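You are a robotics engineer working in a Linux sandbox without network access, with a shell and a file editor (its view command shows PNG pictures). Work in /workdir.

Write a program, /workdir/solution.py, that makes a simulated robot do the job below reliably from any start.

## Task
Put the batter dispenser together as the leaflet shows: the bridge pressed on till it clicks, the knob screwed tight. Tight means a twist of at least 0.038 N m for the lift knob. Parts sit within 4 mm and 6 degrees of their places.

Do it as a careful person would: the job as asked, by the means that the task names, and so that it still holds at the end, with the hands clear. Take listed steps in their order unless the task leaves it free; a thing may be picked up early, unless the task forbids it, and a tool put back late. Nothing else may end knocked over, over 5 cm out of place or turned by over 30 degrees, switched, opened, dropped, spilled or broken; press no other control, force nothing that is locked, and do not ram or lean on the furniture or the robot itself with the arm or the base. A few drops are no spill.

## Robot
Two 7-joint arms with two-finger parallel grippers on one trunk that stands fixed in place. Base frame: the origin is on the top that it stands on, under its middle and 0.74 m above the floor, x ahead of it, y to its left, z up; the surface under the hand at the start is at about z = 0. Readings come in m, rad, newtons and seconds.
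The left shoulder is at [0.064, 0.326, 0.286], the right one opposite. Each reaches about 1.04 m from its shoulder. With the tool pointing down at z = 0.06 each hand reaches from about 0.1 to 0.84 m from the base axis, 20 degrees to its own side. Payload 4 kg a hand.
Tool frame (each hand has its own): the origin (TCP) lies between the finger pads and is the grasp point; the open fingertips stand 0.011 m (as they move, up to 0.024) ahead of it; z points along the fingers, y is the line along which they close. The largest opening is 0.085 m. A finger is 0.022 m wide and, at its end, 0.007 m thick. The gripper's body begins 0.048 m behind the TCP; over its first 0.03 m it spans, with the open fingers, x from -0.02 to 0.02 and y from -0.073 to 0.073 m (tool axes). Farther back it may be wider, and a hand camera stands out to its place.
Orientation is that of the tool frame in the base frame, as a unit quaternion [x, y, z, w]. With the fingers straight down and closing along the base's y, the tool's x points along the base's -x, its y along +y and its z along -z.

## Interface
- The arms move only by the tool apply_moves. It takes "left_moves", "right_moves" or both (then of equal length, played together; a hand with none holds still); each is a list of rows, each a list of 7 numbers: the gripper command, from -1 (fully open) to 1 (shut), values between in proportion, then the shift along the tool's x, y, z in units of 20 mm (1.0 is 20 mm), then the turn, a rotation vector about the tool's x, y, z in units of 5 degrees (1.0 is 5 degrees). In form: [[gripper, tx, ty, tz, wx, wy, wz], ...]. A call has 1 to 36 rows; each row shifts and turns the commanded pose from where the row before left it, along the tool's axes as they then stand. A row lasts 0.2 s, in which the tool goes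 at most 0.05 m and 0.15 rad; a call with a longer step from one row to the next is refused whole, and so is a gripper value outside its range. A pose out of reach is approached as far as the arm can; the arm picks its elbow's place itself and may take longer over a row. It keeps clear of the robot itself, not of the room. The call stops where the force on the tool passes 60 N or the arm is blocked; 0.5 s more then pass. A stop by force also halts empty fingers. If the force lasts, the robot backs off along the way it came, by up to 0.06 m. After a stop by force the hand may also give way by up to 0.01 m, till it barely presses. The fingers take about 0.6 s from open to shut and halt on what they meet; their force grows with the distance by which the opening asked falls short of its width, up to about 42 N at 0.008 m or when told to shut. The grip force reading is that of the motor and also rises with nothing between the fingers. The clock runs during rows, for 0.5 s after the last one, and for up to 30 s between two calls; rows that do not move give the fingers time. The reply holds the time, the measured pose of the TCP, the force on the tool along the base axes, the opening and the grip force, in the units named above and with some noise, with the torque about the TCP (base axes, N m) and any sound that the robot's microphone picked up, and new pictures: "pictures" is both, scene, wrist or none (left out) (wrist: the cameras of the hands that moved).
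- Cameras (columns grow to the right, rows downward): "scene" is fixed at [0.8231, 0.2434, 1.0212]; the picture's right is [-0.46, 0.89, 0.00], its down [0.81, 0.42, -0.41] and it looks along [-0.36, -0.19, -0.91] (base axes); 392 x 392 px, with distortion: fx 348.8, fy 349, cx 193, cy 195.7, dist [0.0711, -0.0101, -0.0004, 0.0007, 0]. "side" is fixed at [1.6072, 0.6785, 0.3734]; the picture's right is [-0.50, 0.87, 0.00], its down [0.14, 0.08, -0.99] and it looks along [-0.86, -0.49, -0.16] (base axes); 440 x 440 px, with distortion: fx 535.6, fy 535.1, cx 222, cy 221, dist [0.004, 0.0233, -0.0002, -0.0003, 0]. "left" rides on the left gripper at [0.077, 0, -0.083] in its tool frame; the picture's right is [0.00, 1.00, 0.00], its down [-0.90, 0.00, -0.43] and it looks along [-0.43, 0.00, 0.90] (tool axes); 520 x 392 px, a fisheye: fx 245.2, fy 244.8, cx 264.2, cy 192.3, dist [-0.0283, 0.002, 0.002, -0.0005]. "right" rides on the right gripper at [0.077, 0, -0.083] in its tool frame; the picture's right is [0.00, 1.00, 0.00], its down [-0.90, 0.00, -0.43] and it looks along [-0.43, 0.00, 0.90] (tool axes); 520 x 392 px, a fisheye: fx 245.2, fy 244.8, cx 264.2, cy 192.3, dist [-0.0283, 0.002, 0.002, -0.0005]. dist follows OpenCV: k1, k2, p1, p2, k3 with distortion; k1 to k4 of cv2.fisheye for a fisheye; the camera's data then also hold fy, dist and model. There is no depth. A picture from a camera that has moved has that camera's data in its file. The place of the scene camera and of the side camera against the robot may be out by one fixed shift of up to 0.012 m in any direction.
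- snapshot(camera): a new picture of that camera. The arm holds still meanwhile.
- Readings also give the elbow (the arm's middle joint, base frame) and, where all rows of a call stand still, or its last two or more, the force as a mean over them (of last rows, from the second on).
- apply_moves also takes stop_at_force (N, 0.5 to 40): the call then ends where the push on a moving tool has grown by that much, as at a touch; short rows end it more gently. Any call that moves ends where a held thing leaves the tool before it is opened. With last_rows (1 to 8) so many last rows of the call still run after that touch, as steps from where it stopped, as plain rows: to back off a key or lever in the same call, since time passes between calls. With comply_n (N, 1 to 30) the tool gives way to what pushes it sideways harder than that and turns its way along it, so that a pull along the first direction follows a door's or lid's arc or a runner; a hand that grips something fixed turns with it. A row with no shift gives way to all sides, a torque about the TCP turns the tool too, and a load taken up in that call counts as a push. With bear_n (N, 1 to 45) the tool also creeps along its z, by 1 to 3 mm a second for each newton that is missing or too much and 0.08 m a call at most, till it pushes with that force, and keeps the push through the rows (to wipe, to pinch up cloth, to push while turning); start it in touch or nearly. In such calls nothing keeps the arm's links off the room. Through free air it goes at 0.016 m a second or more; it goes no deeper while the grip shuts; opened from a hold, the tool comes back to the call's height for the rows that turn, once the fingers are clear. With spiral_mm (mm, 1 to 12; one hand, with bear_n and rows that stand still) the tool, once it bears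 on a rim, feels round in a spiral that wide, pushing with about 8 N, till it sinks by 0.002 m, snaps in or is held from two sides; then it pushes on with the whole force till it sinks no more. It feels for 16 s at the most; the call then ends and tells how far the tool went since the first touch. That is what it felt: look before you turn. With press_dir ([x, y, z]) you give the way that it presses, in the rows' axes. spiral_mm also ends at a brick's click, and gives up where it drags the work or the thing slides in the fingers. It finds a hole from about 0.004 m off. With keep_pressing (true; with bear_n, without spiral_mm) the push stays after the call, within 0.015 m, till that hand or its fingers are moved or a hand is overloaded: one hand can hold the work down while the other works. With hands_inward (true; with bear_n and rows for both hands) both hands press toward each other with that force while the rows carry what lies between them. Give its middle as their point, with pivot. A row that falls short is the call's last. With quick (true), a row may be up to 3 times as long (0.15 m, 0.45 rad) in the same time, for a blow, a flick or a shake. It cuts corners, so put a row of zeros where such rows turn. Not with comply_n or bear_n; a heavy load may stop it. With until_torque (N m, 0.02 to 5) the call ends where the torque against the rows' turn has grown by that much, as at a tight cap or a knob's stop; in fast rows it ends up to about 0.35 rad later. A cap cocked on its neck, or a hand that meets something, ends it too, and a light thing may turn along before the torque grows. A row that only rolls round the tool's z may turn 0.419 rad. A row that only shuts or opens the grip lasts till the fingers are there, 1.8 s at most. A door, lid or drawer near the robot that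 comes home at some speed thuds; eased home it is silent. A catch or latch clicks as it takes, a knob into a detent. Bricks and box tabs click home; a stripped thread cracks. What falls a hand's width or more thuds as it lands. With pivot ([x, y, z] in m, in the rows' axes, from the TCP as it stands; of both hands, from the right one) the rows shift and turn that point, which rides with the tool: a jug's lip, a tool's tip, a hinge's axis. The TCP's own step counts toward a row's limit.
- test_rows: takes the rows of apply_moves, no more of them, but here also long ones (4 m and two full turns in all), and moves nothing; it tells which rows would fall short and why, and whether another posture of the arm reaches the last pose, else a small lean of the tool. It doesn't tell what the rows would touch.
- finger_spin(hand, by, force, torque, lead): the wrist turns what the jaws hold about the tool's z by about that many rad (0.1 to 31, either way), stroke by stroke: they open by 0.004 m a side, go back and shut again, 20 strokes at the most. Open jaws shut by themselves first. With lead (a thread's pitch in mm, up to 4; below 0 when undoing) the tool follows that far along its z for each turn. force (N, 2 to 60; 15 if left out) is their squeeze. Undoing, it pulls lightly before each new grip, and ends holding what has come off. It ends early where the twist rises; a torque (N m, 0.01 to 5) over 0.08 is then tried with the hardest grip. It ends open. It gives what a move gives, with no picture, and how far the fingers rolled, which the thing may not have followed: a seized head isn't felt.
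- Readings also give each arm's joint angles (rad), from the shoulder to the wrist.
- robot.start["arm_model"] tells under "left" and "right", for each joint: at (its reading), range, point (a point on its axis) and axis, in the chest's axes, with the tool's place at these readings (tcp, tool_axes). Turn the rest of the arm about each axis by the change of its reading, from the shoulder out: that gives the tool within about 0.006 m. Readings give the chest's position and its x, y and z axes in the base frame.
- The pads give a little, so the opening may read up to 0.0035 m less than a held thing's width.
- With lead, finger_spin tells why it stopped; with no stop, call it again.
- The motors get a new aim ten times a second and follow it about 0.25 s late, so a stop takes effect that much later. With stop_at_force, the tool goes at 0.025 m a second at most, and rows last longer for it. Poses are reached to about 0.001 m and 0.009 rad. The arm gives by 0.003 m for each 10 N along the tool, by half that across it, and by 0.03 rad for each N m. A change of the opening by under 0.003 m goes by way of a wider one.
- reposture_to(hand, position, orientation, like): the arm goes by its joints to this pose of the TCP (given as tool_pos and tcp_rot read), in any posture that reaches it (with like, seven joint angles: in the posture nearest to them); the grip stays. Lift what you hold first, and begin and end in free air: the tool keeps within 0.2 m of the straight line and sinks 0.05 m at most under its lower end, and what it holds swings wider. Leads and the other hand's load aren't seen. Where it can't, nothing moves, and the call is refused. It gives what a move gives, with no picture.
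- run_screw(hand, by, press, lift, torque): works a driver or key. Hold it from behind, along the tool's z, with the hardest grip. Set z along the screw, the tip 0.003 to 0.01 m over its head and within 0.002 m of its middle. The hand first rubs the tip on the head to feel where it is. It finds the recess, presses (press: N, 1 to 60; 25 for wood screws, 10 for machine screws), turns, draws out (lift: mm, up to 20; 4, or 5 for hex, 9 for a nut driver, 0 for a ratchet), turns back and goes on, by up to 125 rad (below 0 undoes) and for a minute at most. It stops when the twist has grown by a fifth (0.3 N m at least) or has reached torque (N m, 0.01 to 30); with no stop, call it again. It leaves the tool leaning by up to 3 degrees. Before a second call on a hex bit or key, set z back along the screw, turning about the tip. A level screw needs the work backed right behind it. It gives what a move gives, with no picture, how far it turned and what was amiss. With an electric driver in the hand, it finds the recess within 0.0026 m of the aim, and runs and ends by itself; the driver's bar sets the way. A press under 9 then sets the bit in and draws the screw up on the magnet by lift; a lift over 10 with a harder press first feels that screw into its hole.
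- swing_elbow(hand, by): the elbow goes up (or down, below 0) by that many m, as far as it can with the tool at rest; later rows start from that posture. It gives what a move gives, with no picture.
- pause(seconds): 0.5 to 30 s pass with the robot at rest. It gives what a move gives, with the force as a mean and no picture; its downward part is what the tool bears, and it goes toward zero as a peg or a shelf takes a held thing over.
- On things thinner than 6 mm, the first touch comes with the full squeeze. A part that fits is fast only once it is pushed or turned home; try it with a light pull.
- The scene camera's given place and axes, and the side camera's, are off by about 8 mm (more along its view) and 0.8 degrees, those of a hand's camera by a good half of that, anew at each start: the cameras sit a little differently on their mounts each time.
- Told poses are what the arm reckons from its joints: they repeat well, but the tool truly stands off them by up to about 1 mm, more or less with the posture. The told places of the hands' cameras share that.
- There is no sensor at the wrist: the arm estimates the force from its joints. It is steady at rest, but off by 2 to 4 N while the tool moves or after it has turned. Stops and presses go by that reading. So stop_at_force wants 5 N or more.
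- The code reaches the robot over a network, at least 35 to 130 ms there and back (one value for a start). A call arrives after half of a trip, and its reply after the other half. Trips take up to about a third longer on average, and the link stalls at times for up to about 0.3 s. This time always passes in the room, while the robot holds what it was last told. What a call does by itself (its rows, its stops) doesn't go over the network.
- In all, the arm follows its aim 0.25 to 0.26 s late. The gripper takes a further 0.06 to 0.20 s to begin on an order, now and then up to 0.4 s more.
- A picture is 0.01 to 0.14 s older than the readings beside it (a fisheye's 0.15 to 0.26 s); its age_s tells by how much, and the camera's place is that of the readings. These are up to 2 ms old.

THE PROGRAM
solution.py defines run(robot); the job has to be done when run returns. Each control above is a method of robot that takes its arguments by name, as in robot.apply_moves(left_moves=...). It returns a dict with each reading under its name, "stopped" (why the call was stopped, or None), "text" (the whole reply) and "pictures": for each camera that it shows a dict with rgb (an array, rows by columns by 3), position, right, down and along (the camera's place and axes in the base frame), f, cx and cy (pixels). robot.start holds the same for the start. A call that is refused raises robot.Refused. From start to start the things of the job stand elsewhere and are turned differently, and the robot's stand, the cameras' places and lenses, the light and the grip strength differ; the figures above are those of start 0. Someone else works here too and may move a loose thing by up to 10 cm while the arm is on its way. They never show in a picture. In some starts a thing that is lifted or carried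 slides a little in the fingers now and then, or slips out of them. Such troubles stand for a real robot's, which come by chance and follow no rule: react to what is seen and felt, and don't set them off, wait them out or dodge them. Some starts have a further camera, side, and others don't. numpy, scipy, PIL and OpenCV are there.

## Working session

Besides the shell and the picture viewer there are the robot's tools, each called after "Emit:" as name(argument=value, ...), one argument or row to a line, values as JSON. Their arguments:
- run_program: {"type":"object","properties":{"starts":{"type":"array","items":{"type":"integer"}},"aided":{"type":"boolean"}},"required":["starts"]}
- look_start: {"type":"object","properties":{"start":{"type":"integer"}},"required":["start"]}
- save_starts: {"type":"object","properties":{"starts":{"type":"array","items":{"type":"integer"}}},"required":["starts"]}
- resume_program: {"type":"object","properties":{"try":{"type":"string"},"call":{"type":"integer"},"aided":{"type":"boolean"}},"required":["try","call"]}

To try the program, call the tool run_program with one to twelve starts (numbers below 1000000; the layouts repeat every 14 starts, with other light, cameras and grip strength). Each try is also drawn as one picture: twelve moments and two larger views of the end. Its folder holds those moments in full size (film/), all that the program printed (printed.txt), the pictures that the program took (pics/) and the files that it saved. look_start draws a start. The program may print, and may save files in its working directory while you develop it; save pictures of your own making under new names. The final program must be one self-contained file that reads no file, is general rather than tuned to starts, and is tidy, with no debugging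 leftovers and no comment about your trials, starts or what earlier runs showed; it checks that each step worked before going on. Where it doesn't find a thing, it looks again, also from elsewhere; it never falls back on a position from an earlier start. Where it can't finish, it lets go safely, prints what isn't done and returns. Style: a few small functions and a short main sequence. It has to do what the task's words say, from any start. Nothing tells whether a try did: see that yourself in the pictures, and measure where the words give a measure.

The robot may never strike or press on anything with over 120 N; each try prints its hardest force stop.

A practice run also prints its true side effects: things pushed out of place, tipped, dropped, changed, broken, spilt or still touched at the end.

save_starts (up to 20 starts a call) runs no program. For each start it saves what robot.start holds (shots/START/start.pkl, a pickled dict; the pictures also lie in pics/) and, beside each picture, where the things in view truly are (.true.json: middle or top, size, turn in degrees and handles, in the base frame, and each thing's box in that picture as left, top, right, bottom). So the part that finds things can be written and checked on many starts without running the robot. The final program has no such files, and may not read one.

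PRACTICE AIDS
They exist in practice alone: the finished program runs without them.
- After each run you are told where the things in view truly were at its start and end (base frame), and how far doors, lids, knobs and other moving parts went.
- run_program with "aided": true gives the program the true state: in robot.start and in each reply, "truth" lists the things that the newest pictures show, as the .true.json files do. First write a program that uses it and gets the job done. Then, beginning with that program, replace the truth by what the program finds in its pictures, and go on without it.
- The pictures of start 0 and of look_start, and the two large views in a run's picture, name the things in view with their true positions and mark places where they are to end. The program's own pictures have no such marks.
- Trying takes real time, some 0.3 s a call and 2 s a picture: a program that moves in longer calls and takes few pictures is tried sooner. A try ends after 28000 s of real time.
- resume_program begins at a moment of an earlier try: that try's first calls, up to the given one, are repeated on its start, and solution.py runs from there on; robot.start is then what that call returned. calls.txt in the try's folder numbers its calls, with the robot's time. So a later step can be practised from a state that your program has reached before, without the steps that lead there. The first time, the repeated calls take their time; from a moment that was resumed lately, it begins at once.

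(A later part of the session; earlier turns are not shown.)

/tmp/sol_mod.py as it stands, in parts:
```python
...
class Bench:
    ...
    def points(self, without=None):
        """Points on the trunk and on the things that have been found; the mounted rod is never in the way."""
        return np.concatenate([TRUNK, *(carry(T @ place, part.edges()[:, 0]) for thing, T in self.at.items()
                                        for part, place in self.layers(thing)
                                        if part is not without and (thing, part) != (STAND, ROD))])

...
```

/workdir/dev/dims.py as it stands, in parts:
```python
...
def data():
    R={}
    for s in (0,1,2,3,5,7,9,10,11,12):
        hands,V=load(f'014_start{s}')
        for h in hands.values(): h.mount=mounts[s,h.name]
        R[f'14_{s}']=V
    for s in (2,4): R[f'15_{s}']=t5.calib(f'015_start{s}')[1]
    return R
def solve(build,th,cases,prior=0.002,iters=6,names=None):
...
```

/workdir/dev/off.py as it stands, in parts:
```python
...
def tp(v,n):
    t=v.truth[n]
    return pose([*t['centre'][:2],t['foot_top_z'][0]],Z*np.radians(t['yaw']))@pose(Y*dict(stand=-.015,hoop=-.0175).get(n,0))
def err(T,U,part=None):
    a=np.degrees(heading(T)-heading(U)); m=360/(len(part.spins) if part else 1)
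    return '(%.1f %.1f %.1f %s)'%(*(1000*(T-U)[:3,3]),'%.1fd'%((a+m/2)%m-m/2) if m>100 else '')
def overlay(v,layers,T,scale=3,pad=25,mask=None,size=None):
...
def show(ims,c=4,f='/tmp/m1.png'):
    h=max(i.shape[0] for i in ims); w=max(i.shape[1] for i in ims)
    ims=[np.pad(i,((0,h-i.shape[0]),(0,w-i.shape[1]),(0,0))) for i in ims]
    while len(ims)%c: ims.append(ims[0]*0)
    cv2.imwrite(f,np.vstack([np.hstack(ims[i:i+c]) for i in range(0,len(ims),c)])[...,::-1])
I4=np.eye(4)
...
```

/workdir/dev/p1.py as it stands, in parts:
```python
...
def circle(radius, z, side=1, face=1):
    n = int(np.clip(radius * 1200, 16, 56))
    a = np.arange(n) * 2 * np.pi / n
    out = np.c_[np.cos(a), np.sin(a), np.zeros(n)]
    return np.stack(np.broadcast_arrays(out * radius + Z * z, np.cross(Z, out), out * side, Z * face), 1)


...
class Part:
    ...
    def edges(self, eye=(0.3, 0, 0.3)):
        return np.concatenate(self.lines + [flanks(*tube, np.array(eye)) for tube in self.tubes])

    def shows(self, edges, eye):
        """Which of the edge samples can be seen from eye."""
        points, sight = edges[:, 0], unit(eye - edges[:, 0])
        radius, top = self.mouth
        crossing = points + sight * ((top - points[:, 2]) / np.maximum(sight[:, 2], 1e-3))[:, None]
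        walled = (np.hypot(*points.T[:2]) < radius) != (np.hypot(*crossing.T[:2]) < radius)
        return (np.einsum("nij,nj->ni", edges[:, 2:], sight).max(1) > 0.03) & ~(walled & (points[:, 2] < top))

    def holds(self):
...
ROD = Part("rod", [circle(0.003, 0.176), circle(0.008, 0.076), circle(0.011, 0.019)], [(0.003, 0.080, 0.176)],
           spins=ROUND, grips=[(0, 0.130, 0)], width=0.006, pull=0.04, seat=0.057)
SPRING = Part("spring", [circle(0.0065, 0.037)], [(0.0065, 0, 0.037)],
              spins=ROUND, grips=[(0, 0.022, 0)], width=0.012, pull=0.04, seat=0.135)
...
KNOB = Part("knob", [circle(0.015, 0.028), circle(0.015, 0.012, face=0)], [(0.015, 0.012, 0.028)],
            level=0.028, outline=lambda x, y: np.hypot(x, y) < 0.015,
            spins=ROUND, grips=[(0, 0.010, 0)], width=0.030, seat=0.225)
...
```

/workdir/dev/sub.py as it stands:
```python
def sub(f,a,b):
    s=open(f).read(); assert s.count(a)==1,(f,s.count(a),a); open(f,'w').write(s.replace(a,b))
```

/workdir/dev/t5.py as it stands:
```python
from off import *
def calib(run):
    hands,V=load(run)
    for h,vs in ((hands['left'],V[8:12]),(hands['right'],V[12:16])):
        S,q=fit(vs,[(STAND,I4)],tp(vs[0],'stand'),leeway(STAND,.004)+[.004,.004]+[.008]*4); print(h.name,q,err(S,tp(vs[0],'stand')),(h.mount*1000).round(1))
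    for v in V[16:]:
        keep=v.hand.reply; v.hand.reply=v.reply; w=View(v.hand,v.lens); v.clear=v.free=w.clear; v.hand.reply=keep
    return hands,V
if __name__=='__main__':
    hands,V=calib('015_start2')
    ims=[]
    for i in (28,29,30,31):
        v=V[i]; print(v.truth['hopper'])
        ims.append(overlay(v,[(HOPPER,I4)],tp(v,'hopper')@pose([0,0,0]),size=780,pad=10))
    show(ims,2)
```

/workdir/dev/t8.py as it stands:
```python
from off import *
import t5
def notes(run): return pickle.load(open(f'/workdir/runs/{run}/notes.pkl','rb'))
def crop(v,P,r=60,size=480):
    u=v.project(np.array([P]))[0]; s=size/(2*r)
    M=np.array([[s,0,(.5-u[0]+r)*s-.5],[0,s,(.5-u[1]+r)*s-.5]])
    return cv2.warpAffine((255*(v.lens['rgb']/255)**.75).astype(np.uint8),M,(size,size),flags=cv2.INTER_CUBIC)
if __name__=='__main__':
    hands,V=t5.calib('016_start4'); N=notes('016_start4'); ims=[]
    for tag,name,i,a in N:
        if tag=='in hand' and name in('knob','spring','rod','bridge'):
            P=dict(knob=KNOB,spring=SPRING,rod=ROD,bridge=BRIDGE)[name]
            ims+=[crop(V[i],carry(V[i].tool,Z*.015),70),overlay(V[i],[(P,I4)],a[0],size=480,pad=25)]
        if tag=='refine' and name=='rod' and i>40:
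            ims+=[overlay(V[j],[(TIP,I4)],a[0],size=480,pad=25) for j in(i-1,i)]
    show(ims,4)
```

View /tmp/m1.png

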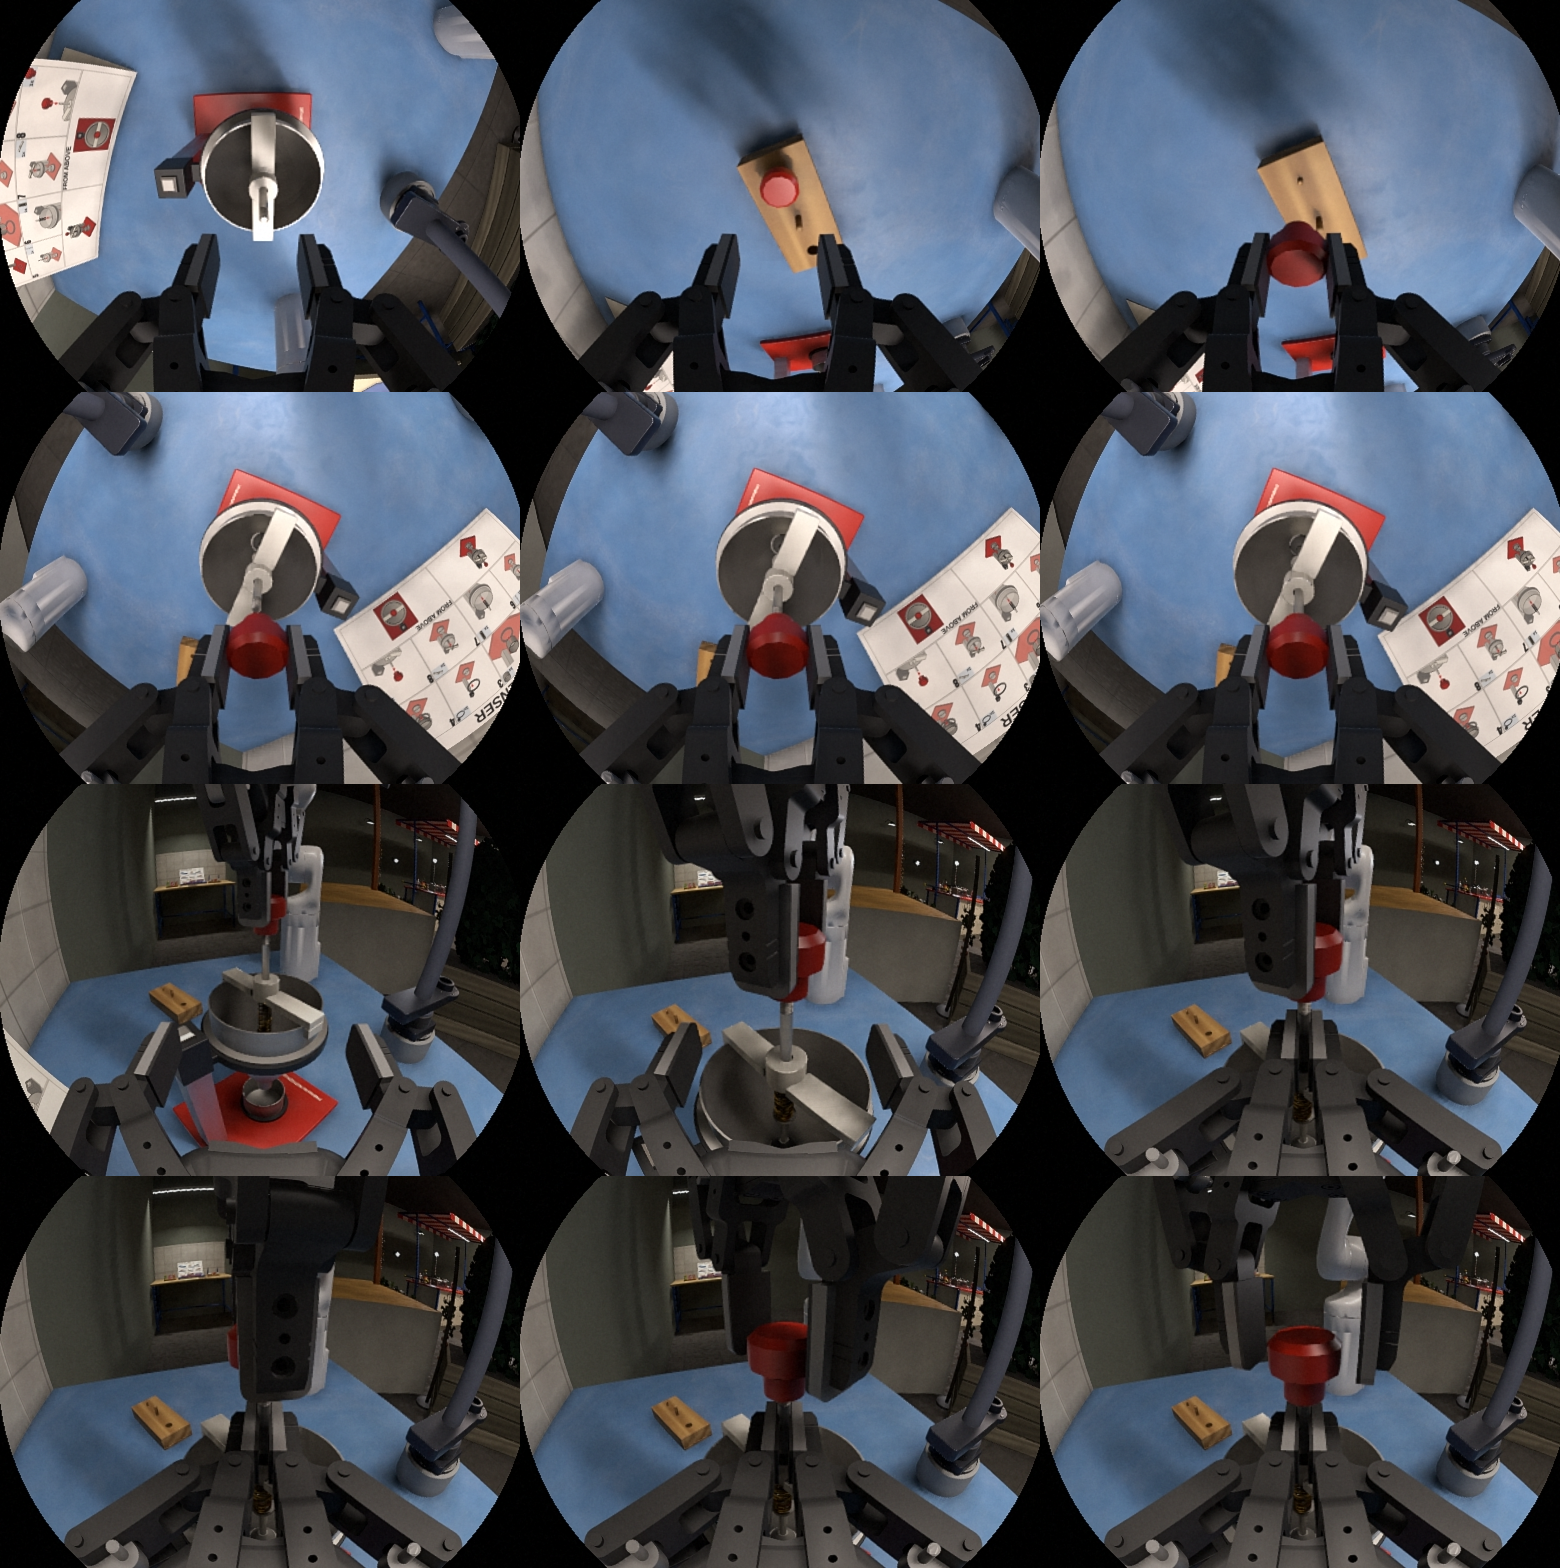

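```bash
cd /workdir/dev; python -B - <<'E'
from sub import sub
sub('p1.py','''        radius, top = self.mouth
        crossing = points + sight * ((top - points[:, 2]) / np.maximum(sight[:, 2], 1e-3))[:, None]
        walled = (np.hypot(*points.T[:2]) < radius) != (np.hypot(*crossing.T[:2]) < radius)
        return (np.einsum("nij,nj->ni", edges[:, 2:], sight).max(1) > 0.03) & ~(walled & (points[:, 2] < top))
''','''
        def passes(radius, z):
            crossing = points + sight * ((z - points[:, 2]) / np.maximum(sight[:, 2], 1e-3))[:, None]
            return np.hypot(*crossing.T[:2]) < radius

        hidden = (points[:, 2] < self.mouth[1]) & (passes(*self.mouth) != (np.hypot(*points.T[:2]) < self.mouth[0]))
        for radius, low, _ in self.tubes:
            hidden |= (points[:, 2] < low) & passes(radius, low)
        return (np.einsum("nij,nj->ni", edges[:, 2:], sight).max(1) > 0.03) & ~hidden
''')
sub('p1.py','n = int(np.clip(radius * 1200, 16, 56))','n = int(np.clip(radius * 1600, 20, 56))')
E
cat > dims4.py <<'E'
from dims import *
from t8 import notes
from dataclasses import replace
R=data(); hands,V=t5.calib('016_start4'); ims=[]
def go(b,th,cases,n=5,**k):
    th,Ts=solve(b,th,cases,**k); ims.extend([overlay(c[0][-1],[(b(th),I4)],T,size=400,pad=10) for c,T in list(zip(cases,Ts))[-n:]]); print([err(T,c[1]) for c,T in zip(cases,Ts)][-n:])
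cases=[([v],tp(v,'knob'),[.002,.002]) for k,W in R.items() for v in W if v.tag=='rod']+[([V[i]],tp(V[i],'knob'),[.002,.002]) for i in (40,41,52,53,54,55)]
go(lambda t:replace(KNOB,lines=[circle(t[0],.028),circle(t[1],t[2]),circle(t[1],t[3],face=0),circle(t[4],0,face=0)],tubes=[(t[1],t[3],t[2])]),[.0122,.015,.025,.013,.009],cases)
cases=[([V[i]],tp(V[i],'spring'),[.001,.001]) for i in (34,35,40,41,42,43,44,45)]
go(lambda t:replace(SPRING,lines=[circle(t[0],t[1]),circle(t[0],t[2],face=0)],tubes=[(t[0],0,.037)]),[.0065,.037,0],cases,prior=.001)
cases=[([v],tp(v,'rod'),[.002,.002,0,.01,.01]) for k,W in R.items() for v in W if v.tag=='rod']+[([V[i] for i in idx],tp(V[idx[0]],'rod'),[.002,.002,0,.01,.01]) for idx in ((34,),(35,),(36,37),(38,39),(42,43))]
go(lambda t:replace(ROD,lines=[circle(t[0],.176),circle(t[1],t[2]),circle(t[3],t[4])],tubes=[(t[5],.08,.175)]),[.0024,.008,.076,.011,.019,.003],cases)
show(ims,5)
E
python -B dims4.py
```

```text
left 0.905829596412556 (0.3 -0.4 0.0 -0.5d) [1.5 2.9 1.6 2.  2.7 1. ]
right 0.949085123309467 (1.8 -1.2 0.0 -0.4d) [ 1.   3.2 -2.8 -7.8  4.4  1.9]
left 0.9050822122571002 (0.4 1.7 0.0 -0.8d) [  0.8  -2.6  -0.8 -16.9  -3.4  -2.3]
right 0.919748229740362 (-0.2 1.2 0.0 -0.2d) [ 3.5 -5.6  5.9 -6.3  2.7  0.2]
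left 0.8923766816143498 (0.4 1.6 0.0 -0.8d) [  0.8  -2.8  -1.  -17.7  -3.6  -2.5]
right 0.9221698113207547 (-0.3 1.2 0.0 -0.2d) [ 3.5 -5.7  6.  -7.1  2.6  0.5]
0 q 0.793 [12.27 14.77 24.64 12.82  9.16]
1 q 0.814 [12.31 14.7  24.49 13.18  9.17]
2 q 0.814 [12.19 14.67 24.38 13.13  9.15]
3 q 0.797 [12.1  14.67 24.36 13.15  9.13]
4 q 0.797 [12.06 14.67 24.34 13.17  9.12]
5 q 0.798 [12.04 14.66 24.35 13.19  9.11]
sd [0.07 0.06 0.22 0.39 0.19]
['(0.3 0.6 0.0 0.0d)', '(-0.7 0.7 0.0 0.0d)', '(-0.7 0.3 0.0 0.0d)', '(0.5 1.5 0.0 0.0d)', '(-0.2 1.3 0.0 0.0d)']
0 q 0.767 [ 6.11 36.7  -0.14]
1 q 0.866 [ 5.94 36.57  0.15]
2 q 0.881 [ 5.88 36.65  0.18]
3 q 0.890 [ 5.84 36.74  0.14]
4 q 0.891 [ 5.8  36.85  0.1 ]
5 q 0.892 [ 5.78 36.92  0.1 ]
sd [0.07 0.45 0.64]
['(0.6 1.4 0.0 0.0d)', '(0.4 0.8 0.0 0.0d)', '(-0.1 0.9 0.0 0.0d)', '(0.8 -0.1 0.0 0.0d)', '(0.5 1.7 0.0 0.0d)']
0 q 0.853 [ 2.15  8.08 77.31 10.99 18.26  2.91]
1 q 0.859 [ 2.06  8.13 77.91 10.95 18.19  2.89]
2 q 0.857 [ 2.02  8.15 78.16 10.96 18.57  2.91]
3 q 0.859 [ 2.    8.16 78.29 10.96 18.86  2.91]
4 q 0.857 [ 1.99  8.16 78.39 10.95 19.09  2.92]
5 q 0.857 [ 1.99  8.16 78.47 10.94 19.29  2.92]
sd [0.05 0.07 0.51 0.1  0.88 0.03]
['(1.1 0.1 0.0 -0.0d)', '(0.8 0.8 -0.0 -0.0d)', '(0.1 -0.0 0.0 -0.0d)', '(0.9 1.3 0.0 0.0d)', '(0.7 1.3 0.0 -0.0d)']
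```

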